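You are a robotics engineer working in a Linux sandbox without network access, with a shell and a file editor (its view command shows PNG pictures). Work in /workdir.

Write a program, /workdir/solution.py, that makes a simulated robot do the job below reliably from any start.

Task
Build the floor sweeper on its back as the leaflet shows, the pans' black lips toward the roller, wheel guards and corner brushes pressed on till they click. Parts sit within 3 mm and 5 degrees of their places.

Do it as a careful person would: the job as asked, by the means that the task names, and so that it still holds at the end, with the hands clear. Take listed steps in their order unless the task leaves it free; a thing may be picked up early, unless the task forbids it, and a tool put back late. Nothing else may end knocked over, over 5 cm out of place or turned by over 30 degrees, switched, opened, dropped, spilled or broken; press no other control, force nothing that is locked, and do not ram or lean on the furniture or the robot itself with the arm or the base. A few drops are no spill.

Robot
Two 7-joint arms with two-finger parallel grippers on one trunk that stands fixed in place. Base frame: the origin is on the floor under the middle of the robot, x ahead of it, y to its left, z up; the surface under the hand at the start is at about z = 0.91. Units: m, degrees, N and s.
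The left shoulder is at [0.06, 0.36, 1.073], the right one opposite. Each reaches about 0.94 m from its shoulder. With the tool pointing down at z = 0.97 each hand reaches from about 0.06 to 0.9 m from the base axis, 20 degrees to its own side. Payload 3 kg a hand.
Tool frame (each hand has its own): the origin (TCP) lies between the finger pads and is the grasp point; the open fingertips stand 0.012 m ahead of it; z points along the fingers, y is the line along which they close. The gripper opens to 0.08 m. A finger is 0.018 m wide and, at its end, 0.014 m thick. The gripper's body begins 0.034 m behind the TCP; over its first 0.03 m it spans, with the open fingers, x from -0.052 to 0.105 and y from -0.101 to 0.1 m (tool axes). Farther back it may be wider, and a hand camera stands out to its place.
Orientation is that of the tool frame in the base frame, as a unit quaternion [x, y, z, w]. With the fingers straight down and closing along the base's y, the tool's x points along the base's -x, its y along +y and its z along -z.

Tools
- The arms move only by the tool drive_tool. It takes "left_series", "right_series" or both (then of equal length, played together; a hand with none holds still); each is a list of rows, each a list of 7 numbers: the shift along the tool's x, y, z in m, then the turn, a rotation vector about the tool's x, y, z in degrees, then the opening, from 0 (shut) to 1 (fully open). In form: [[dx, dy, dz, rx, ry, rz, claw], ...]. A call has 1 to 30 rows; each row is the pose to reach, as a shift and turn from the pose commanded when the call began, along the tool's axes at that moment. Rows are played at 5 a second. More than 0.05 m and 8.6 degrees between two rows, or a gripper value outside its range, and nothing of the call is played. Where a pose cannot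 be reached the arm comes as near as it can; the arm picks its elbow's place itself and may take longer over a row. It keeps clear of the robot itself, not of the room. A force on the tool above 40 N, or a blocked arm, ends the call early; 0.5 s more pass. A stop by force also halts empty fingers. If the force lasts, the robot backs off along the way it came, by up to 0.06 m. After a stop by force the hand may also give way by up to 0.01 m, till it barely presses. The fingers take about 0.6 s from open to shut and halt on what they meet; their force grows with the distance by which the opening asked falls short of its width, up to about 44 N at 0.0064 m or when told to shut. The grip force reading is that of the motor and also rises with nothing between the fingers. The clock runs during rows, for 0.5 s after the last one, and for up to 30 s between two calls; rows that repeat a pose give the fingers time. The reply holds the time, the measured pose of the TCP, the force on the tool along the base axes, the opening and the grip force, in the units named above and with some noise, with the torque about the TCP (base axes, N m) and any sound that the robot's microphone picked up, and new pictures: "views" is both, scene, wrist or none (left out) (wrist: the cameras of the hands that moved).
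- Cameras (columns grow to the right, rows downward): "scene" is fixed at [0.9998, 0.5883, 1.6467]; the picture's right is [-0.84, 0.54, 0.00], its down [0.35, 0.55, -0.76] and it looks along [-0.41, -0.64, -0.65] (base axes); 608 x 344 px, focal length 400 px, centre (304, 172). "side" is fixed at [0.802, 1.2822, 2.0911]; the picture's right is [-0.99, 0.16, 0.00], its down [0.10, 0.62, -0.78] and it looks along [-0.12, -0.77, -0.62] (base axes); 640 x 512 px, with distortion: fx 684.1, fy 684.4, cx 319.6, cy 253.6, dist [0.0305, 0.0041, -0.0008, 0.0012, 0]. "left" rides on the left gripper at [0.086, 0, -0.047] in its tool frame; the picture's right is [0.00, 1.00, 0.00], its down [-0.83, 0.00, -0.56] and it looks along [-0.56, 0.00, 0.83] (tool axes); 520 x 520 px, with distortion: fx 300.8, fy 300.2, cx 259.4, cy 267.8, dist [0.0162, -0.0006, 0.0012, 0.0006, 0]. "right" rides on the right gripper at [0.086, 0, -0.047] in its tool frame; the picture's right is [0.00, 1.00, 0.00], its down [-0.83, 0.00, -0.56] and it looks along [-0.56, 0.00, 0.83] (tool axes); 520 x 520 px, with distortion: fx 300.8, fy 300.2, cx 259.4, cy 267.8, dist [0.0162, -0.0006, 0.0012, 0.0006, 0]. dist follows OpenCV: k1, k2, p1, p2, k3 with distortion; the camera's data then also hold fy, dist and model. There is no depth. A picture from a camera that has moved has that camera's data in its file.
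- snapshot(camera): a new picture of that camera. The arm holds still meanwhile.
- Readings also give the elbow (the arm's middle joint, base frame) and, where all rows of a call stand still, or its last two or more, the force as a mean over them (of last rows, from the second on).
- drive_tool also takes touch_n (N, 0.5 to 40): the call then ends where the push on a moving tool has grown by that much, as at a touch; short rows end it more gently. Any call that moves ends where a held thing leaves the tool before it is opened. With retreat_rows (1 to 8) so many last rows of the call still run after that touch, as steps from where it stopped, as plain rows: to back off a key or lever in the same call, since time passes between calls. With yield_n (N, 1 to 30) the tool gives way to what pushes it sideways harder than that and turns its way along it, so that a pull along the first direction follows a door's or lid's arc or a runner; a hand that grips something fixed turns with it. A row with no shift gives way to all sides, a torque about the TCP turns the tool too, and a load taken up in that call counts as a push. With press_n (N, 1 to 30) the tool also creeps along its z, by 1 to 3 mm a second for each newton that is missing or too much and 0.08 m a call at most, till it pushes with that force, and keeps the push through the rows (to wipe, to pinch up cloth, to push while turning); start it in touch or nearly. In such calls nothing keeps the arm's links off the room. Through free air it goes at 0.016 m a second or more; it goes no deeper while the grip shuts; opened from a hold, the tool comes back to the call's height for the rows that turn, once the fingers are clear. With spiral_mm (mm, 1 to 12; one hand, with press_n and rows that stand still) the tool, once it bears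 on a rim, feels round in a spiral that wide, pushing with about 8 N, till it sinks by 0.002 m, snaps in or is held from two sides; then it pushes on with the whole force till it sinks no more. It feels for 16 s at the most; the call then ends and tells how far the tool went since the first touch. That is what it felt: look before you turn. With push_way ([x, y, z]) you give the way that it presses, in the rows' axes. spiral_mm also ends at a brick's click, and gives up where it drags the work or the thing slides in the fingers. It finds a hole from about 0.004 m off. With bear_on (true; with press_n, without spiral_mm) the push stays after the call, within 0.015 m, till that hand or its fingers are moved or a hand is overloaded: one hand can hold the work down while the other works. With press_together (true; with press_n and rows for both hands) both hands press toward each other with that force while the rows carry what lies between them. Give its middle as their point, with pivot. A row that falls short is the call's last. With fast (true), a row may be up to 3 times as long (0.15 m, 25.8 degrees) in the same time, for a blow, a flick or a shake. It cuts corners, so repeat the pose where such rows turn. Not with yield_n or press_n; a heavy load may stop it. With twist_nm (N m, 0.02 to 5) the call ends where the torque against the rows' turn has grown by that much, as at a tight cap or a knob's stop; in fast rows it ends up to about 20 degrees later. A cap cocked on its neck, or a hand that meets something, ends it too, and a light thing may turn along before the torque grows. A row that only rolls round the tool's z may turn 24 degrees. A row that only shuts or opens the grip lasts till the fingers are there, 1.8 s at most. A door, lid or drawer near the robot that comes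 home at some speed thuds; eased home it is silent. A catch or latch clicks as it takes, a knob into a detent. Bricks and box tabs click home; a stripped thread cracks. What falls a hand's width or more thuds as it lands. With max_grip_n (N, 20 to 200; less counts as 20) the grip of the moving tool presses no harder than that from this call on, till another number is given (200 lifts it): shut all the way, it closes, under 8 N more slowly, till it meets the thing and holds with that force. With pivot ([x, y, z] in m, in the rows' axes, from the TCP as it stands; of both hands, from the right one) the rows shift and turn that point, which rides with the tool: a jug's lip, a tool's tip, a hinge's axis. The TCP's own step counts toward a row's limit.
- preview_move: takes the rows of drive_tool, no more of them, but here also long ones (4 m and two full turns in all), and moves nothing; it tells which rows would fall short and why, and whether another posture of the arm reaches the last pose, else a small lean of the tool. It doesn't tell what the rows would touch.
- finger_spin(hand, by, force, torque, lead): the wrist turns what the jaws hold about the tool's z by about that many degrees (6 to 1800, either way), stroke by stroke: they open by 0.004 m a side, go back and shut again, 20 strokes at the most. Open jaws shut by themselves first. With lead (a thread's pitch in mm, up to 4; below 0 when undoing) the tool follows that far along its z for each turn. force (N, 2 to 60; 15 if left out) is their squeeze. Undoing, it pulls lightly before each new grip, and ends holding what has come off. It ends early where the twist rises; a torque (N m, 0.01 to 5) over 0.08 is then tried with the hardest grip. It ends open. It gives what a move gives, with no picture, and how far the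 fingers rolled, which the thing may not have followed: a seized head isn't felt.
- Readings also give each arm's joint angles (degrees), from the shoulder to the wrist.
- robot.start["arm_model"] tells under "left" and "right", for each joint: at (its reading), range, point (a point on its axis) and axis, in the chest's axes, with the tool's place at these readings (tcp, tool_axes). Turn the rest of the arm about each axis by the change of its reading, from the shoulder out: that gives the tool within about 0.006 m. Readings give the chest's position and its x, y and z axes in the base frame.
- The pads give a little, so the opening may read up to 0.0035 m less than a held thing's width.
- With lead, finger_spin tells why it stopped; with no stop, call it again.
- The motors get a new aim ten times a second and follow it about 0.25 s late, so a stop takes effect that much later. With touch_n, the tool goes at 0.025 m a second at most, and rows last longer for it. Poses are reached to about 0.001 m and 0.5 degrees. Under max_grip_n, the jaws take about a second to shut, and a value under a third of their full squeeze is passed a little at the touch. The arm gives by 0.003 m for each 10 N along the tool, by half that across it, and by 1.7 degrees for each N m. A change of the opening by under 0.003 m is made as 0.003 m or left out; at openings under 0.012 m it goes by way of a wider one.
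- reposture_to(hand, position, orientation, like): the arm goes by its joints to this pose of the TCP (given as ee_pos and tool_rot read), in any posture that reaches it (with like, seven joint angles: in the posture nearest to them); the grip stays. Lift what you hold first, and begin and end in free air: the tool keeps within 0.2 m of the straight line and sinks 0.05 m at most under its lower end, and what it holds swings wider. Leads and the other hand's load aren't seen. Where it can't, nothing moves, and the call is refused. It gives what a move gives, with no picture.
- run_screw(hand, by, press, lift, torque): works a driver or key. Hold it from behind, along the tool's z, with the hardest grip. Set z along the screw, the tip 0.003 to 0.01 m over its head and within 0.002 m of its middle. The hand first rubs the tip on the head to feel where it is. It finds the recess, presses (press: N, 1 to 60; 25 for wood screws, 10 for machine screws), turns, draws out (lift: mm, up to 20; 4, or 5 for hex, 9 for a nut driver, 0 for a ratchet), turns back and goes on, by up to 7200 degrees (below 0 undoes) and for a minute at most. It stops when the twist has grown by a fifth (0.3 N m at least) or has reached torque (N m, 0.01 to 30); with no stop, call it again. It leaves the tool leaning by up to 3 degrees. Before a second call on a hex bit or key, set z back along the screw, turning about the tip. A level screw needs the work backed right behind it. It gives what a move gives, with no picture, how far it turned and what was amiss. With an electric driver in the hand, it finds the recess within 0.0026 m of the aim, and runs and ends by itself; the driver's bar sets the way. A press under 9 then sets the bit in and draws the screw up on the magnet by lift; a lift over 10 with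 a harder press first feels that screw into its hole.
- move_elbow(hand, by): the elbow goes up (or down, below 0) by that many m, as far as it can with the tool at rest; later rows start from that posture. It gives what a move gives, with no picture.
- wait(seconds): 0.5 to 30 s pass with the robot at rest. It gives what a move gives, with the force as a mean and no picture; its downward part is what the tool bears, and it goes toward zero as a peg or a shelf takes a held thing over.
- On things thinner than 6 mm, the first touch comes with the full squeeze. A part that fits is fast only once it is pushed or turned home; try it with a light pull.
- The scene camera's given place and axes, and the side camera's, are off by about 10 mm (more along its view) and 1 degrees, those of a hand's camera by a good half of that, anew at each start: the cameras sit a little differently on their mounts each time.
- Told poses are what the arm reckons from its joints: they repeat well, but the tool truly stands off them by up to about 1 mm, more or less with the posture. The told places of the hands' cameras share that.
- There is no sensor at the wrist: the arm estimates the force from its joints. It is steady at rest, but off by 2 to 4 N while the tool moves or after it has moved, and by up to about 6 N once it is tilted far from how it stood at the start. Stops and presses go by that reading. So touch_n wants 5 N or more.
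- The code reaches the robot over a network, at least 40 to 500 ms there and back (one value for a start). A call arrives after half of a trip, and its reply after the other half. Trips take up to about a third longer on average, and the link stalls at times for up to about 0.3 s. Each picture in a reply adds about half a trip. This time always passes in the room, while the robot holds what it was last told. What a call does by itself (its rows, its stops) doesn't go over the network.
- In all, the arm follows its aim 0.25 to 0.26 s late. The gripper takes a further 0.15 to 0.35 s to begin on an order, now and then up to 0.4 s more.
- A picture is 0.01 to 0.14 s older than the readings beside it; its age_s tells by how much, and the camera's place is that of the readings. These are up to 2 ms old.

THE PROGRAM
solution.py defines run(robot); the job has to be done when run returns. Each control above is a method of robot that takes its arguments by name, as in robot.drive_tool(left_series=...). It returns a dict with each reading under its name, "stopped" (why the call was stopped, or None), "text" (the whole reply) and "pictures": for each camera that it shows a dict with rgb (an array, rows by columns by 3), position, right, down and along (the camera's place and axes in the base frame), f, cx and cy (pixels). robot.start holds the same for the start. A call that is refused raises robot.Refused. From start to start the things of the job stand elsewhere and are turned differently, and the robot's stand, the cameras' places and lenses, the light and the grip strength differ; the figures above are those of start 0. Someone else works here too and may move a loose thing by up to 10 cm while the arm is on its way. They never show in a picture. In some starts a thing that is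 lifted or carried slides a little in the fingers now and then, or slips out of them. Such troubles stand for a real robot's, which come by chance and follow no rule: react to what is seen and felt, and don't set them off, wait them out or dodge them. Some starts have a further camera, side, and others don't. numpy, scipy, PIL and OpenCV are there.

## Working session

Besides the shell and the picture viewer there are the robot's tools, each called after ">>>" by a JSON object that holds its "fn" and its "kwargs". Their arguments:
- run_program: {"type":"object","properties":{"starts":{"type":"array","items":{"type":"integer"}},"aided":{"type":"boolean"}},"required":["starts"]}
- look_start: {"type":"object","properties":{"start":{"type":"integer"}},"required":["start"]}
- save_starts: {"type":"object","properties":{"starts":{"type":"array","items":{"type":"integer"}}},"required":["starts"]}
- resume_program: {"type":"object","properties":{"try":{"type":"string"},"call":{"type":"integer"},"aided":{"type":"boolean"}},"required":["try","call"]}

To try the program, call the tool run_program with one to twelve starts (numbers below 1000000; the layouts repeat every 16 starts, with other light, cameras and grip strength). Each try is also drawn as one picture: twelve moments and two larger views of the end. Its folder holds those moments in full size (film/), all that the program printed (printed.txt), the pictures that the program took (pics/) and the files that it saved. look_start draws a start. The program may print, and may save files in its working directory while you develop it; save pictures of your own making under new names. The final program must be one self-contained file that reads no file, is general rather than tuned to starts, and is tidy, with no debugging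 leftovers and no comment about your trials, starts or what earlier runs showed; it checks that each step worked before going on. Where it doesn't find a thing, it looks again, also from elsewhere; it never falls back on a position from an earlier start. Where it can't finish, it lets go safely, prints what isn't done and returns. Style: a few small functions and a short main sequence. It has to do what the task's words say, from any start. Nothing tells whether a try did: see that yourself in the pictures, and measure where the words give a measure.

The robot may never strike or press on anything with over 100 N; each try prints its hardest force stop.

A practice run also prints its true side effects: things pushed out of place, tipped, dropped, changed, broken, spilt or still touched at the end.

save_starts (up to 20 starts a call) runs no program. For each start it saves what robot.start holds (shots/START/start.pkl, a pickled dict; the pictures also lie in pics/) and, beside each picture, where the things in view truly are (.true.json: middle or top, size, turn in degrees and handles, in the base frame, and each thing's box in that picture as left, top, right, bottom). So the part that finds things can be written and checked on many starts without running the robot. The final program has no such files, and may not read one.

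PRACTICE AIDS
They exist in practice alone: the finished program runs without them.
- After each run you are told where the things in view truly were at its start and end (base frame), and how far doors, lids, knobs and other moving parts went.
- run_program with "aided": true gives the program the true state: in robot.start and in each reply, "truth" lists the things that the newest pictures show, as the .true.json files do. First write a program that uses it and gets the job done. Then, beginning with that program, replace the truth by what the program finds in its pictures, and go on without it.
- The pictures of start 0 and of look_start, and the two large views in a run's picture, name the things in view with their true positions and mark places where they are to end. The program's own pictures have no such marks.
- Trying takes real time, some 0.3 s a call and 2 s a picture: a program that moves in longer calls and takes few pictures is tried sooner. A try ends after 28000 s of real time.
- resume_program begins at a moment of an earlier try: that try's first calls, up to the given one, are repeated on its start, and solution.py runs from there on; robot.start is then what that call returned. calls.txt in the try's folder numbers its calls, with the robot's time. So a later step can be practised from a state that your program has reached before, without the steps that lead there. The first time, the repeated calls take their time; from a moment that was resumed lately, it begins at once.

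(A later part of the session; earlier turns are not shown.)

View /tmp/m182.png

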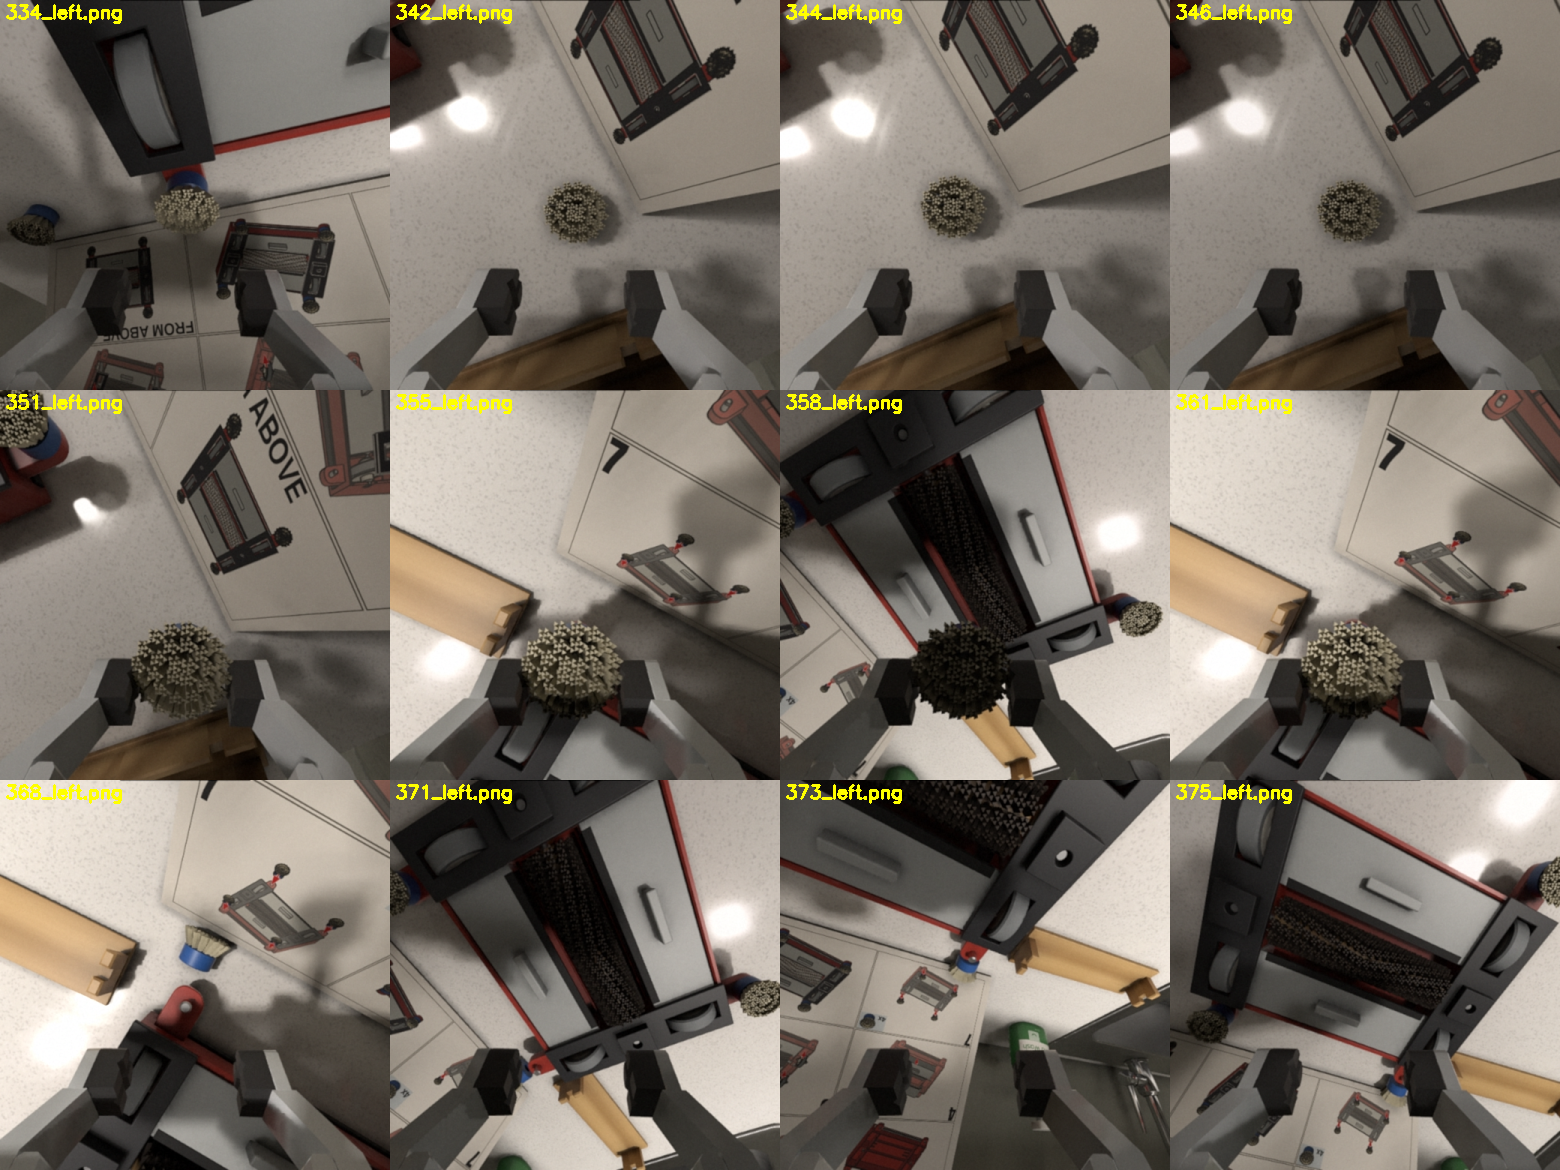

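```bash
cd /workdir; cat src/d_arm.py; cat t60.py; cat st171.py; cat x/res171.py; cat x/debug.py
```

```text
# ---------------------------------------------------------------- arms

DOWN = turn(y=180)
OPEN = 0.08
STRETCH = 0.7185  # from shoulder to wrist
FELL_SHORT = "it fell short"
HAND = [Solid([(a * x, b * y, z) for x, y, z in ((15, 93, -34.5), (18, 98, -37), (19, 101, -43), (22, 102, -70), (32, 100, -110))
               for a in (1, -1) for b in (1, -1)], "vague"),
        box((-52, -20), 17, (-80, -42), "vague"), box((70, 107), 16, (-84, -47), "vague")]


@functools.cache
def fingers(width, margin=0.0):
    """The two fingers at an opening, in the tool's frame."""
    inner = width / MM / 2
    rings = [(12 + margin, 9, 14), (-5, 9, 14.5), (-20, 11, 22), (-36, 11, 25)]
    return mirrored([Solid([(side * (half + margin), y, z) for z, half, thick in pair for side in (1, -1)
                            for y in (inner - margin, inner + thick + margin)], "vague")
                     for pair in itertools.pairwise(rings)], 1)


def skin(solids):
    """Points on the edges of solids, and on their faces toward z."""
    x, y = np.mgrid[-110:110:7, -110:110:7].reshape(2, -1) * MM
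    points = np.vstack([rows for s in solids for rows in (s.corners, s.edges[::2, :3], np.c_[x, y, s.top(np.eye(4), x, y)])])
    return points[np.isfinite(points[:, 2])]


@functools.cache
def jaws_skin(width):
    return skin(fingers(width))


HAND_SKIN = skin(HAND)
WRIST_SKIN = skin([box(80, 80, (-280, -170), "vague")])


def stance(point, yaw, lean=(0, 0, 0)):
    """A tool's pose: a yaw, 0 with the camera toward -x, then a lean from straight down as a rotation vector."""
    return shift(*point) @ turn(z=yaw) @ turn(*lean) @ DOWN


def yaw_and_lean(pose):
    axis = np.cross([0, 0, -1], pose[:3, 2])
    lean = unit(axis) * np.degrees(np.arctan2(np.linalg.norm(axis), -pose[2, 2]))
    yaw = heading((turn(*-lean) @ pose @ DOWN)[:3, 0])
    return yaw, moved(turn(z=-yaw), lean)


class Arm:
    def __init__(self, robot, side):
        self.robot, self.side = robot, side
        self.outward = 1 if side == "left" else -1
        self.shoulder = np.add(robot.start["chest position"], robot.start["arm_model"][side]["point"][1])
        self.read(robot.start)
        self.aim, self.opening, self.heard = self.pose, OPEN, ""
        self.told_mount = inverse(self.pose) @ camera_pose(robot.start["pictures"][side])
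        self.mount = self.told_mount
        self.load, self.held, self.span, self.origin = None, None, None, None

    def read(self, reply):
        self.pose = shift(*reply[self.side + "_ee_pos"])
        self.pose[:3, :3] = Rotation.from_quat(reply[self.side + "_tool_rot"]).as_matrix()
        self.width = reply[self.side + "_width"]
        self.reply = reply

    def holds(self):
        return self.load is not None and 0.6 < self.width / (self.span * MM) < 1.4

    def body(self):
        """Points on the hand and on what it holds, in the tool's frame."""
        load = [moved(self.held, solid.edges[:, :3]) for solid in SHAPES[self.load.kind]] if self.load else []
        return np.vstack([HAND_SKIN, jaws_skin(round(self.width, 3)), *load])

    def wrist(self, poses):
        """For poses: the wrist's distance from the shoulder, and the last joint's angle from its middle."""
        x, y, z = np.einsum("...ij,...i->j...", poses[..., :3, :3], poses[..., :3, 3] - self.shoulder)
        return np.hypot(np.hypot(x, y) - 0.088, z - 0.207), (heading((-x, -y)) - 180 + 45 * self.outward) % 360 - 180

    def reaches(self, poses):
        distance, twist = self.wrist(poses)
        return (0.235 < distance) & (distance < STRETCH) & (abs(twist) < 154)

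    def drawn_to(self, pose, nearest=0.0):
        """The pose, shifted level toward or away from the shoulder as far as the arm's length asks."""
        outward = unit((at(pose) - self.shoulder) * (1, 1, 0))
        for _ in range(4):
            distance = self.wrist(pose)[0]
            pose = shift(*outward * (np.clip(distance, nearest, STRETCH - 0.2 * MM) - distance)) @ pose
        return pose

    def between(self, start, goal, pace):
        """Poses along the straight way to the goal, turning the way that the last joint allows."""
        (yaw_a, lean_a), (yaw_b, lean_b) = yaw_and_lean(start), yaw_and_lean(goal)
        swing = heading(at(goal) - self.shoulder) - heading(at(start) - self.shoulder)
        rough = self.wrist(goal)[1] - self.wrist(start)[1] + swing
        spin = rough + (yaw_b - yaw_a - rough + 180) % 360 - 180
        count = int(max(apart(start, goal) / pace, (abs(spin) + np.linalg.norm(lean_b - lean_a)) / 7.5)) + 1
        return [stance(at(start) + k * (at(goal) - at(start)), yaw_a + k * spin, lean_a + k * (lean_b - lean_a))
                for k in np.arange(1, count + 1) / count]

    def path(self, *poses, pace=0.04):
        return [pose for a, b in itertools.pairwise(poses) for pose in self.between(a, b, pace)]

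    def play(self, poses, **options):
        """Drives through poses, a row for each. Returns why it did not get to the end, or None."""
        patience = 0 if "press_n" in options else 2
        while poses:
            origin, batch, poses = inverse(self.aim), self.between(self.aim, poses[0], 0.045) + poses[1:22], poses[22:]
            rows = [[*to_steps(origin @ pose).tolist(), self.opening / OPEN] for pose in batch]
            self.read(self.robot.drive_tool(**{self.side + "_series": rows}, **options))
            self.heard += str(self.reply.get("heard", ""))
            miss = to_steps(inverse(batch[-1]) @ self.pose)
            off = max(np.linalg.norm(miss[:3]) / (1.5 * MM), np.linalg.norm(miss[3:]))
            stopped = self.reply["stopped"]
            # Rows count from the commanded pose, which is not told; it lies between the asked and the measured one.
            self.aim = self.pose if stopped or off > 1 else batch[-1] @ from_steps(0.4 * miss)
            if stopped or off > 3 and not patience:
                return stopped or FELL_SHORT
            if off > 3:
                note("short", from_steps(miss))
                poses, patience = batch[-1:] + poses, patience - 1
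        return None

    def move(self, *goals, pace=0.04, **options):
        return self.play(self.path(self.aim, *goals, pace=pace), **options)

    def press(self, force, slide=(0, 0, 0), **options):
        """Pushes straight down with a force, and may slide meanwhile."""
        poses = [shift(*np.multiply(slide, k)) @ self.aim for k in np.linspace(0, 1, 20 if any(slide) else 10)]
        return self.play(poses, press_n=force, push_way=(-self.aim[2, :3]).tolist(), **options)

    def grip(self, opening):
        self.opening = opening
        self.play([self.aim] * 2)

    def view(self, picture):
        margin = 8 if self.mount is self.told_mount else 1.5
        tool = camera_pose(picture) @ inverse(self.told_mount)
        return View(picture, tool @ self.mount, tool, [(fingers(round(self.width, 3), margin), tool)])

    def look(self):
        view = self.view(self.robot.snapshot(camera=self.side)["pictures"][self.side])
        if self.load:
            self.load.pose = view.tool @ self.held
        return view

    def tucked(self, bearing):
        """A pose over everything and near the shoulder, in a direction from it."""
        return stance(self.shoulder + moved(turn(z=bearing), (0.32, 0, 0.02)), bearing)

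    def parked(self):
        return self.tucked(70 * self.outward)

    def is_wound(self):
        """Whether the first joint has gone the long way round, which raising the elbow of the tucked arm undoes."""
        return abs(self.reply[self.side + "_joint angles"][0]) > 140

    def raise_elbow(self):
        self.read(self.robot.move_elbow(hand=self.side, by=0.3))
        note("unwound", self.side, self.reply[self.side + "_joint angles"], inverse(self.aim) @ self.pose, self.reply["stopped"])
        self.aim = self.pose
# offline state of start 171 after the slip, from the pictures of run 035
from dev import *
import dev; dev.note=lambda *a: None
D='runs/035_start171/pics/'
P=lambda n: loadpic(glob.glob(D+'%03d_*.png'%n)[0] if n else D+'000_left.png')
st=pickle.load(open('shots/11/start.pkl','rb'))
class R: start=st
b=Bench(R); arms={a.side:a for a in b.arms}
H0=shift(0.613,0.096,0.91)@turn(z=49)
H0=H0 if H0[:2,1]@at(H0)[:2]>0 else H0@turn(z=180)
shape=SHAPES['housing']
for side,ns in (('left',(7,10,12,15,19,21,24)),('right',(55,58,62,66,69,71))):
    arm=arms[side]; views=[arm.view(P(n)) for n in ns]; H=H0
    g=[search([v],MARKS['housing'],H,(0.22,0.22),up_to(8,2),1,4*MM)[0][1] for v in views]
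    fits=[fit([v],shape,q,(10,10,10,1.5,1.5,3),windows=(20,14,10,6,3,2)) for v,q in zip(views,g)]
    for _ in range(2):
        good=[k for k in range(len(fits)) if fits[k].score>0.75*max(f.score for f in fits)]
        arm.mount,H,err=solve_mount(arm,[views[k] for k in good],[fits[k] for k in good],H)
        views=[arm.view(v.picture) for v in views]; fits=[fit([v],shape,H,(3,3,3,1,1,1),windows=(8,5,3,2)) for v in views]
    print(side,fmt(inverse(arm.told_mount)@arm.mount),fmt(H),err.round(2),[round(f.score,2) for f in fits])
b.set_housing(H)
lv=[arms['left'].view(P(n)) for n in (28,30,33)]
b.things.append(Thing('leaflet',find_leaflet(lv,H)))
m,pose=search(lv,MARKS['bottle'],H@shift(y=0.25),(0.55,0.25),[0],1,5*MM)[0]; print(m)
if m>0.4: b.things.append(Thing('bottle',pose))
views=[arms['left'].view(P(n)) for n in (7,10,12,15,19,21,24,28,30,33,36,38,40,43,46,48)]+[arms['right'].view(P(n)) for n in (55,58,62,66,69,71,74,76,79,81,83)]
take_stock(b,views)
for k in ('comb','roller','pan','wheel'):
    for p,s in zip(b.all(k),KINDS[k].seats): p.seat=s
gs=sorted(b.all('guard'),key=lambda g:-apart(g.pose,H))
gs[0].seat=min(KINDS['guard'].seats,key=lambda s:np.linalg.norm(at(H@s)[:2]-(0.685,0.176))); gs[0].clicked=True
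b.set_housing(H); v=arms['left'].view(P(264)); f=sight(b,v,b.housing,FLAT,H@NEARBY); print(f.score,fmt(f.pose)); b.set_housing(f.pose)
print([(t.kind,fmt(inverse(b.housing.pose)@t.pose)) for t in b.things])
pickle.dump(dict(mounts={s:inverse(a.told_mount)@a.mount for s,a in arms.items()},things=[(t.kind,t.pose,t.seat,t.clicked) for t in b.things]),open('/workdir/state171.pkl','wb'))
from dev import *
import dev; dev.note=lambda *a: None
D='runs/035_start171/pics/'
P=lambda n: loadpic(glob.glob(D+'%03d_*.png'%n)[0])
st=pickle.load(open('shots/11/start.pkl','rb'))
class R: start=st
b=Bench(R); arms={a.side:a for a in b.arms}; S=pickle.load(open('state171.pkl','rb'))
for s,a in arms.items(): a.mount=a.told_mount@S['mounts'][s]; a.width=0.04
b.things=[Thing(*t) for t in S['things']]; b.housing=b.things[0]; b.active=arms['left']
guard=[g for g in b.all('guard') if g.seat is None][0]; guard.lifted=True
V=lambda n: arms[glob.glob(D+'%03d_*.png'%n)[0].split('_')[-1][:-4]].view(P(n))


def survey(bench):
    S = pickle.load(open("/workdir/state171.pkl", "rb"))
    for a in bench.arms: a.mount = a.told_mount @ S["mounts"][a.side]
    bench.things = [Thing(*t) for t in S["things"]]; bench.housing = bench.things[0]; bench.active = bench.arms[0]
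    guard = [g for g in bench.all("guard") if g.seat is None][0]; guard.lifted = True
    bench.mislay(guard)
    look_again(bench, "guard", 1)
def unfinished(bench):
    return ["guard"] if free_seats(bench, "guard") or not all(p.clicked for p in bench.all("guard")) else []
def run(robot):
    s = Spy(robot); s.start = dict(robot.start)
    s.start["pictures"] = {c: robot.snapshot(camera=c)["pictures"][c] for c in ("left", "right")}
    if "arm_model" not in s.start: s.start["arm_model"] = pickle.load(open("/workdir/shots/1/start.pkl", "rb"))["arm_model"]
    _run(s)


import pickle, time, sys
LOG = open("log.txt", "w", buffering=1)
def fmt(T):
    s = to_steps(T); return '[%.1f %.1f %.1f | %.2f %.2f %.2f]' % (*s[:3] * 1000, *s[3:])
def say(*a): print(*a, file=LOG)
COUNT = itertools.count()
LAST = [None, None]
def keep(tag, view, things, others, truth=()):
    k = next(COUNT)
    pic = dict(view.picture); pic["rgb"] = LAST[1] if view is LAST[0] else cv2.imencode(".png", pic["rgb"])[1]
    if view is not LAST[0]: LAST[:] = view, k
    names = {id(v): n for n, v in SHAPES.items()}
    pickle.dump(dict(tag=tag, pic=pic, camera=view.camera, tool=view.tool, blind=[([(s.corners / MM) for s in ss], T) for ss, T in view.blind],
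                     things=things, truth=list(truth), others=[(names[id(s)], T) for s, T in others]), open("k%03d_%s.pkl" % (k, tag), "wb"))
    return k
def note(what, *a):
    if what == "calibrated":
        arm, H, misses, fits = a
        say("cal", arm.side, fmt(inverse(arm.told_mount) @ arm.mount), fmt(H), misses.round(2), [round(float(f.score), 2) for f in fits])
    elif what == "discover":
        b, kind, found = a
        say("  ", kind, *["%.2f/%.2f(%d,%d)" % (m, f.score, *(at(inverse(b.housing.pose) @ f.pose)[:2] * 1000)) for m, f in sorted(found, key=first, reverse=True)[:7]])
    elif what == "views":
        b, views = a
        for v in views: keep("survey", v, [(t.kind, t.pose) for t in b.things], [])
        say("views", len(views), [(t.kind, fmt(inverse(b.housing.pose) @ t.pose)) for t in b.things[1:]])
    elif what == "coarse":
        pass
    elif what == "fallen":
        b, views, part, centre, fits = a
        fits = sorted(fits, key=lambda f: -f.score); mid = points_of(part.kind)[1]
        ks = [keep("fallen_" + part.kind, v, [(part.kind, fits[0].pose), (part.kind, part.pose)], b.solids(), TRUTH) for v in views] if fits[0].score > 0.3 or not FAR[0] else []
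        loc = lambda p: tuple((moved(inverse(b.housing.pose), p) * 1000).round().astype(int).tolist())
        say("fallen", part.kind, ks, "round", loc(centre), *["%.2f%s r%d" % (f.score, loc(moved(f.pose, mid)), roll_of(f.pose)) for f in fits[:4]],
            "T", [(loc(t["centre"]), t["tilt"]) for t in TRUTH if t["name"].endswith(part.kind) and np.linalg.norm(np.subtract(t["centre"], centre)) < 0.15])
    elif what == "fit":
        view, kind, guess, found, others = a
        f = sys._getframe(2); f = f.f_back if f.f_code.co_name == "<listcomp>" else f; tag = f.f_code.co_name.split("_")[-1].replace("housing", f.f_code.co_name[:4])
        k = keep(tag + "_" + kind, view, [(kind, found.pose), (kind, guess)], others, TRUTH)
        mid = moved(found.pose, (0, 0, MID[kind] * MM)); tr = [np.subtract(t["centre"], mid) for t in TRUTH if t["name"].endswith(kind)]
        d = min(tr, key=np.linalg.norm) @ found.pose[:3, :3] * 1000 if tr else None
        say("   k%d" % k, tag, kind, "%.2f" % found.score, fmt(inverse(guess) @ found.pose), "" if d is None else "T%s" % d.round().astype(int))
    else:
        say(what, *[fmt(x) if isinstance(x, np.ndarray) and x.shape == (4, 4) else round(x, 4) if isinstance(x, float) else x for x in a])
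MID = dict(comb=4.5, roller=0, pan=24, wheel=0, guard=7, brush=12, housing=24.5, rack=18)
TRUTH = []
FAR = [False]
_run = run
class Spy:
    def __init__(s, robot): s.r = robot; s.start = robot.start; s.Refused = robot.Refused
    def __getattr__(s, n): return getattr(s.r, n)
    def snapshot(s, **k):
        r = s.r.snapshot(**k); t = r.get("truth")
        if t: TRUTH[:] = t["things"] if isinstance(t, dict) and "things" in t else [x for v in t.values() for x in (v["things"] if isinstance(v, dict) else v)] if isinstance(t, dict) else t
        return r
    def drive_tool(s, **k):
        r = s.r.drive_tool(**k); st = r["stopped"]
        if r.get("heard"): say("      HEARD", r["heard"])
        if st and "as much as was asked" not in st: say("      STOP", r["clock"], st[:260])
        if "spiral_mm" in k: say("      SPIRAL", [l for l in r["text"].split("\n") if not l.startswith(("left", "right", "chest", "clock"))])
        return r
def run(robot): _run(Spy(robot))
_sight = sight
def sight(bench, view, thing, doubt, trials=None):
    found = _sight(bench, view, thing, doubt, trials)
    note("fit", view, thing.kind, thing.pose, found, bench.solids(thing))
    return found
```

```bash
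cd /workdir; cat src/f_bench.py; cat dev.py
```

```text
# ---------------------------------------------------------------- the bench

CRUISE = 74 * MM
CEILING = COUNTER_Z + 0.18


def raised(arm, pose, body=None):
    """The pose, lifted until the hand and its load pass over all parts."""
    lowest = moved(pose, arm.body() if body is None else body)[:, 2].min()
    return arm.drawn_to(shift(z=max(COUNTER_Z + CRUISE - lowest, 0)) @ pose)


class Bench:
    """What is known of the counter, and the arms that work at it."""

    def __init__(self, robot):
        self.robot = robot
        self.arms = [Arm(robot, side) for side in ("left", "right")]
        self.active = None
        self.housing = Thing("housing", None)
        self.things = [self.housing]
        self.astray = []  # parts that have to be found anew, with their last known poses

    def all(self, kind):
        return [thing for thing in self.things if thing.kind == kind]

    def solids(self, *but):
        return [(SHAPES[thing.kind], thing.pose) for thing in self.things if thing not in but]

    def relief(self, *but):
        return Relief(self.housing.pose, self.solids(*but, *(arm.load for arm in self.arms)))

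    def ground(self, *but):
        """The relief where parts can lie; without the bottle, which is taken wider than it is."""
        return self.relief(*but, *self.all("bottle"))

    def set_housing(self, pose):
        self.housing.pose = pose
        for thing in self.things:
            if thing.seat is not None:
                thing.pose = pose @ thing.seat

    def mislay(self, part):
        if part in self.things and part.seat is None:
            self.things.remove(part)
            self.astray.insert(0, part)

    def by_turn(self):
        return sorted(self.arms, key=lambda arm: arm is not self.active)

    def use(self, arm):
        """Makes room for an arm by parking the other."""
        if self.active not in (None, arm):
            self.travel(self.active, self.active.parked())
        self.active = arm

    def route(self, arm, goal):
        """Poses that rise, pass over the parts and clear of tall things, and come down at the goal."""
        body, relief, frame = arm.body(), self.relief(), self.housing.pose

        def drawn_in(pose, x=None):
            u, v, w = moved(inverse(frame), at(pose))
            return shift(*moved(frame, (u if x is None else x, min(v, -0.03), w)) - at(pose)) @ pose

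        start, end, routes = raised(arm, arm.aim), raised(arm, goal), []
        straight, pace = arm.path(start, end), 0.012 if arm.load else 0.04
        bowed = arm.drawn_to(straight[len(straight) // 2], 0.32)
        for stops in ([], [bowed], [drawn_in(start)], [drawn_in(end)], [drawn_in(start), drawn_in(end)],
                      [drawn_in(start, 0)], [drawn_in(end, 0)], [drawn_in(start, 0), drawn_in(end, 0)]):
            poses = np.array([raised(arm, pose, body) for pose in arm.path(start, *stops, end, pace=pace)])
            room = min(min(relief.room(pose, body)[1] for pose in poses), 10 * MM)
            cramped = (arm.wrist(poses)[0] < min(0.29, arm.wrist(start)[0], arm.wrist(end)[0]) - MM).sum()
            routes.append((room - 10 * MM * (~arm.reaches(poses)).sum() - 0.3 * MM * cramped, list(poses)))
            if routes[-1][0] >= 10 * MM:
                break
        return arm.path(arm.aim, start) + max(routes, key=first)[1] + arm.path(end, goal)

    def travel(self, arm, goal):
        stopped = arm.play(self.route(arm, goal))
        if stopped == FELL_SHORT or not stopped and arm.is_wound():
            note("stuck", inverse(goal) @ arm.pose, arm.reply["text"])
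            arm.play(self.route(arm, arm.tucked(heading(at(arm.pose) - arm.shoulder))))
            arm.raise_elbow()
            stopped = arm.play(self.route(arm, goal))
        if stopped:
            note("stuck", inverse(goal) @ arm.pose, arm.reply["text"])
            raise Trouble(f"the {arm.side} arm was stopped on its way: {stopped}")

    def vantage(self, arm, target, turns, pitches, height=0.17):
        """The first free pose from which a hand's camera sees the target, or None."""
        relief, toward = self.relief(), heading(target - arm.shoulder)
        for pitch, yaw in itertools.product(pitches, turns):
            pose = stance((0, 0, 0), toward + yaw, (0, -pitch, 0))
            eye, sight = moved(pose, at(arm.mount)), moved(pose, (-0.45, 0, 0.89))
            pose = shift(*target - eye + sight * (COUNTER_Z + height + eye[2] - target[2]) / sight[2]) @ pose
            if arm.reaches(pose) and relief.room(pose, arm.body())[1] > 0.03:
                return pose
        return None

    def inspect(self, arm, target, turns=(0, 40, -40), pitches=(-20, -10, 0, 10, 20, 30), height=0.17):
        """A list with a view of the target, which is empty if the arm cannot get one."""
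        pose = self.vantage(arm, target, turns, pitches, height)
        if pose is None:
            return []
        self.use(arm)
        self.travel(arm, pose)
        return [arm.look()]


# ---------------------------------------------------------------- the first look round

# Turns and leans of the hand for views of the housing; the spare ones serve where few of the others can be reached.
ROUND_HOUSING = [(0, -15), (0, 15), (-60, -10), (-110, -10), (30, 10), (70, -25), (110, -10), (150, -10)]
SPARE_VIEWS = [(60, 20), (90, 5), (-60, 20)]


def spot_housing(view, frame, size, cell):
    """How surely a view shows the housing round a frame, and its rough pose, with its y away from the robot."""
    merit, pose = search([view], MARKS["housing"], frame, size, range(0, 180, 3), 1, cell)[0]
    return merit, pose if pose[:2, 1] @ at(pose)[:2] > 0 else pose @ turn(z=180)


def glimpse_housing(bench):
    """A first guess at the housing's pose, from the fixed camera."""
    picture = bench.robot.snapshot(camera="scene")["pictures"]["scene"]
    return spot_housing(View(picture, camera_pose(picture)), shift(0.55, 0, COUNTER_Z), (0.6, 0.9), 8 * MM)[1]


def circle_housing(bench, arm):
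    """Views of the housing from several sides, and its rough pose. Guesses anew while the hand's camera sees none."""
    views, housing = [], bench.housing.pose
    for yaw, pitch in ROUND_HOUSING + SPARE_VIEWS:
        if (yaw, pitch) in SPARE_VIEWS and len(views) > 4:
            break
        target = moved(housing, (0, 0, 0.03))
        yaw += heading(housing[:3, 1]) - heading(target - arm.shoulder)
        for view in bench.inspect(arm, target, [yaw], [pitch], 0.175):
            if not views:
                merit, housing = spot_housing(view, housing, (0.3, 0.3), 4 * MM)
            if merit > 0.3:
                views.append(view)
            else:
                housing = glimpse_housing(bench)
    return views, housing


def solve_mount(arm, views, fits, housing):
    """The camera's mount and the housing's pose that agree best with fits from several sides, and the errors."""
    corners = np.array([(x, y, 0.04) for x in (-0.1, 0.1) for y in (-0.1, 0.1)])
    seen = [moved(inverse(view.camera) @ found.pose, corners) for view, found in zip(views, fits)]

    def poses(x):
        return arm.told_mount @ from_steps(x[:6]), housing @ shift(*x[6:8]) @ turn(z=x[8])

    def errors(x):
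        mount, pose = poses(x)
        return np.array([moved(v.tool @ mount, points) - moved(pose, corners) for v, points in zip(views, seen)]) / MM

    x = least_squares(lambda x: np.r_[errors(x).ravel(), x[:3] / 0.01, x[3:6]], np.zeros(9), loss="cauchy",
                      x_scale=[MM] * 3 + [0.1] * 3 + [MM] * 2 + [0.1]).x
    return *poses(x), np.sqrt((errors(x) ** 2).mean((1, 2)))


def calibrate(bench, arm):
    """Measures how a hand's camera sits, from views of the housing. Returns them, or none if they disagree."""
    (views, housing), shape = circle_housing(bench, arm), SHAPES["housing"]
    if len(views) < 3:
        return []
    guesses = [search([view], MARKS["housing"], housing, (0.22, 0.22), up_to(8, 2), 1, 4 * MM)[0][1] for view in views]
    fits = [fit([v], shape, guess, (10, 10, 10, 1.5, 1.5, 3), windows=(20, 14, 10, 6, 3, 2)) for v, guess in zip(views, guesses)]
    for _ in range(2):
        good = [k for k in range(len(fits)) if fits[k].score > 0.75 * max(found.score for found in fits)]
        arm.mount, housing, errors = solve_mount(arm, [views[k] for k in good], [fits[k] for k in good], housing)
        views = [arm.view(view.picture) for view in views]
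        fits = [fit([view], shape, housing, (3, 3, 3, 1, 1, 1), windows=(8, 5, 3, 2)) for view in views]
    note("calibrated", arm, housing, errors, fits)
    if len(errors) < 3 or np.median(errors) > 1 or np.median([found.score for found in fits]) < 0.6:
        arm.mount = arm.told_mount
        return []
    bench.set_housing(housing)
    return views


# Where a thing's own frame lies from the frame of its marks, and the step between the turns that are tried.
RESTS = {"roller": [shift(z=21 * MM)], "pan": [end @ shift(y=25 * MM) for end in ENDS]}
YAW_STEPS = {"comb": 3, "pan": 3, "rack": 4, "cradle": 4, "guard": 5, "roller": 6, "brush": 180}
HOLDERS = {"rack": [("wheel", place) for place in seats((-114, -38, 38, 114), [0], 32)], "cradle": [("roller", shift(z=30 * MM))]}
FLAT = (5, 5, 0.4, 0.3, 0.3, 4)
SNUG = (2, 2, 1, 0.5, 0.5, 1.5)
NEARBY = grid(x=up_to(12, 1.5), y=up_to(12, 1.5), yaw=up_to(6, 1.5))
CLOSE = grid(x=up_to(3, 1), y=up_to(3, 1))


def doubt_of(kind, doubt):
    """A doubt without the turn that leaves a round part as it is."""
    axis = {"roller": 3, "wheel": 4, "brush": 5}.get(kind)
    return [0.01 if k == axis else value for k, value in enumerate(doubt)]


def shown(view, kind, pose):
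    """The share of a thing at a pose that lies in a view, clear of the fingers."""
    pixels, inside = view.project(moved(pose, np.vstack([solid.corners for solid in SHAPES[kind]])))
    return np.mean(inside * sample(view.clear, pixels[None])[0])


def worth(view, kind, pose):
    """How well a view shows a thing at a pose: whole, from above and from near."""
    return shown(view, kind, pose) ** 3 * unit(at(pose) - at(view.camera))[2] ** 2 / apart(view.camera, pose)


def measure(views, kind, guess, doubt, others, trials=NEARBY):
    """Fits a thing in the two views that show it best. Returns the better pose with their mean score."""
    worths = np.array([worth(view, kind, guess) for view in views])
    fits = [hunt(views[k], SHAPES[kind], guess, guess @ trials, doubt_of(kind, doubt), others, 1)
            for k in np.argsort(-worths)[:2] if worths[k] >= 0.5 * worths.max()]
    return max(fits, key=lambda found: found.score)._replace(score=np.mean([found.score for found in fits]))


def is_there(kind, seen, margin=0.0):
    return seen.score > (0.35 if kind == "brush" else 0.5) + margin


def is_free(relief, kind, pose):
    """Whether nothing known stands where this thing is to be."""
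    tops = np.vstack([(solid.corners + solid.middle) / 2 for solid in SHAPES[kind] if solid.radius > 12 * MM])
    return relief.room(pose, tops)[0] > -2 * MM


def missing(bench, kind):
    return (len(KINDS[kind].seats) if kind in KINDS else 1) - len(bench.all(kind))


def discover(bench, views, kind):
    """Adds the missing things of a kind to the bench, as far as the views show them lying on the counter."""
    relief, found = bench.ground(), []
    for merit, place in search(views, MARKS[kind], bench.housing.pose @ shift(y=0.08), (0.55, 0.33),
                               range(-90, 90, YAW_STEPS[kind]), missing(bench, kind) + 4, 3 * MM):
        for guess in (place @ rest for rest in RESTS.get(kind, [np.eye(4)])):
            if merit > 0.1 and is_free(relief, kind, guess):
                loads = [(SHAPES[part], guess @ where) for part, where in HOLDERS.get(kind, [])]
                seen = measure(views, kind, guess, FLAT, bench.solids() + loads)
                found.append((merit * seen.score, seen))
    note("discover", bench, kind, found)
    for merit, seen in sorted(found, key=first, reverse=True):
        if merit > 0.08 and is_there(kind, seen) and missing(bench, kind) and is_free(bench.ground(), kind, seen.pose):
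            bench.things.append(Thing(kind, seen.pose))


def unpack(bench, views, holder):
    """Adds the parts that lie in a holder to the bench."""
    for kind, place in HOLDERS[holder.kind]:
        guess = holder.pose @ place
        if missing(bench, kind) and all(apart(guess, part.pose) > 0.02 for part in bench.all(kind)):
            seen = measure(views, kind, guess, SNUG, bench.solids(), CLOSE)
            note("discover", bench, kind, [(seen.score, seen)])
            if seen.score > 0.4:
                bench.things.append(Thing(kind, seen.pose))


def take_stock(bench, views):
    """Looks in the views for whatever is still missing."""
    for kind in (*HOLDERS, "guard", "pan", "comb", "brush", "roller"):
        if missing(bench, kind):
            discover(bench, views, kind)
        for holder in bench.all(kind) if kind in HOLDERS else []:
            unpack(bench, views, holder)


def look_over(bench, arm, turns):
    """Views of the counter round the housing, where this arm is the nearest."""
    spots = [(-0.26, -0.1), (-0.26, 0.03), (-0.26, 0.16), (-0.03, 0.18), (0, -0.15),
             (0.2, -0.1), (0.34, -0.1), (0.34, 0.05), (0.33, 0.22), (0.18, 0.13)]
    targets = [moved(bench.housing.pose, (x, y, 0.02)) for x, y in spots]
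    return [view for target in targets if arm is min(bench.arms, key=lambda a: np.linalg.norm(a.shoulder - target))
            for view in bench.inspect(arm, target, turns)]


def look_at_leaflet(bench, arm):
    """Finds the tall things behind the housing, from three views side by side."""
    frame, views = bench.housing.pose, []
    for x in (-0.06, 0.06, 0.18):
        poses = [stance(moved(frame, (x, y, 0.17)), heading(frame[:3, 1]), (0, -30, 0)) for y in (0, 0.05, -0.06, 0.1)]
        for pose in [pose for pose in poses if arm.reaches(pose)][:1]:
            bench.travel(arm, pose)
            views.append(arm.look())
    bench.things.append(Thing("leaflet", find_leaflet(views, frame)))
    merit, pose = search(views, MARKS["bottle"], frame @ shift(y=0.25), (0.55, 0.25), [0], 1, 5 * MM)[0]
    if merit > 0.4:
        bench.things.append(Thing("bottle", pose))
    return views


def survey(bench):
    """Calibrates the hands that reach the housing, and finds everything on the counter."""
    for arm in bench.arms:
        arm.move(shift(z=min(CEILING - at(arm.pose)[2], 0)) @ arm.pose)
    bench.housing.pose = glimpse_housing(bench)
    bench.arms.sort(key=lambda arm: np.linalg.norm(arm.shoulder - at(bench.housing.pose)))
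    bench.active, views = bench.arms[1], []
    bench.arms = [arm for arm in bench.arms if np.linalg.norm(arm.shoulder - at(bench.housing.pose)) < 0.85]
    for arm in list(bench.arms):
        of_housing = calibrate(bench, arm) or calibrate(bench, arm)
        if not of_housing:
            print(f"the {arm.side} hand's camera could not be calibrated, so that hand stays idle")
            bench.arms.remove(arm)
            continue
        views += of_housing
        if not bench.all("leaflet"):
            views += look_at_leaflet(bench, arm)
        views += look_over(bench, arm, (0, 40, -40))
    if not views:
        raise Trouble("the housing is not to be seen")
    note("views", bench, views)
    take_stock(bench, views)
import glob,json,pickle,cv2,numpy as np,time
from mont import mont
exec(''.join(open(f).read() for f in sorted(glob.glob('/workdir/src/[a-y]_*.py'))))
def loadpic(f):
    p=json.load(open(f[:-4]+'.json')); p['rgb']=cv2.imread(f)[...,::-1].copy(); return p
def draw(view,things,others=(),zoom=1.0,g=0.75,crop=None):
    im=(np.clip(view.image[...,::-1]*0.8,0,1)**g*255).astype(np.uint8)
    im=cv2.resize(im,None,fx=zoom,fy=zoom,interpolation=cv2.INTER_CUBIC); allp=[]
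    for s,T in things:
        E=outline(view,s,T,[o for o in things if o[1] is not T]+list(others)); pts=E.points
        if not len(pts): continue
        f,a,c=find_edges(view,E,T,3); px=view.project(moved(T,pts))[0]; m=abs(((f-px)*a).sum(1)); allp.append(px)
        for p,mm,cc in zip(px,m,c):
            cv2.circle(im,tuple(int(round(((q+.5)*zoom-.5)*16)) for q in p),16,(0,255,0) if mm<1.0 and cc>.5 else (0,255,255) if mm<1.5 and cc>.3 else (255,0,255),-1,cv2.LINE_AA,4)
    if crop and allp:
        c=(np.vstack(allp).mean(0)*zoom).astype(int); c=np.clip(c,crop//2,np.array(im.shape[1::-1])-crop//2); im=im[c[1]-crop//2:c[1]+crop//2,c[0]-crop//2:c[0]+crop//2]
    return np.ascontiguousarray(im)
def fmt(T):
    s=to_steps(T); return '[%.1f %.1f %.1f | %.2f %.2f %.2f]'%(*s[:3]*1000,*s[3:])
def truth(i):
    th={}
    for c in ('scene','side','left','right'):
        for f in glob.glob(f'/workdir/shots/{i%16}/pics/000_{c}.true.json'):
            for t in json.load(open(f))['things']: th[(t['name'],tuple(t['centre']))]=t
    o={}
    for t in th.values():
        k=t['name'].split()[-1]; o.setdefault(k,[]).append(shift(*t['centre'][:2],0.91)@turn(z=t['yaw']))
    return o
def loadk(f):
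    d=pickle.load(open(f,'rb')); p=d['pic']; 
    if isinstance(p['rgb'],int): p['rgb']=pickle.load(open(glob.glob(f.rsplit('/',1)[0]+'/k%03d_*'%p['rgb'])[0],'rb'))['pic']['rgb']
    p['rgb']=cv2.imdecode(p['rgb'],1)
    v=View(p,d['camera'],d['tool'],[([Solid(c,'vague') for c in ss],T) for ss,T in d['blind']]); v.tag=d['tag']
    v.things=d['things']; v.truth=d.get('truth'); v.others=[(SHAPES[k],T) for k,T in d['others']]; return v
def kf(run,k): return glob.glob(f'/workdir/runs/{run}/k{k:03d}_*.pkl')[0]
```

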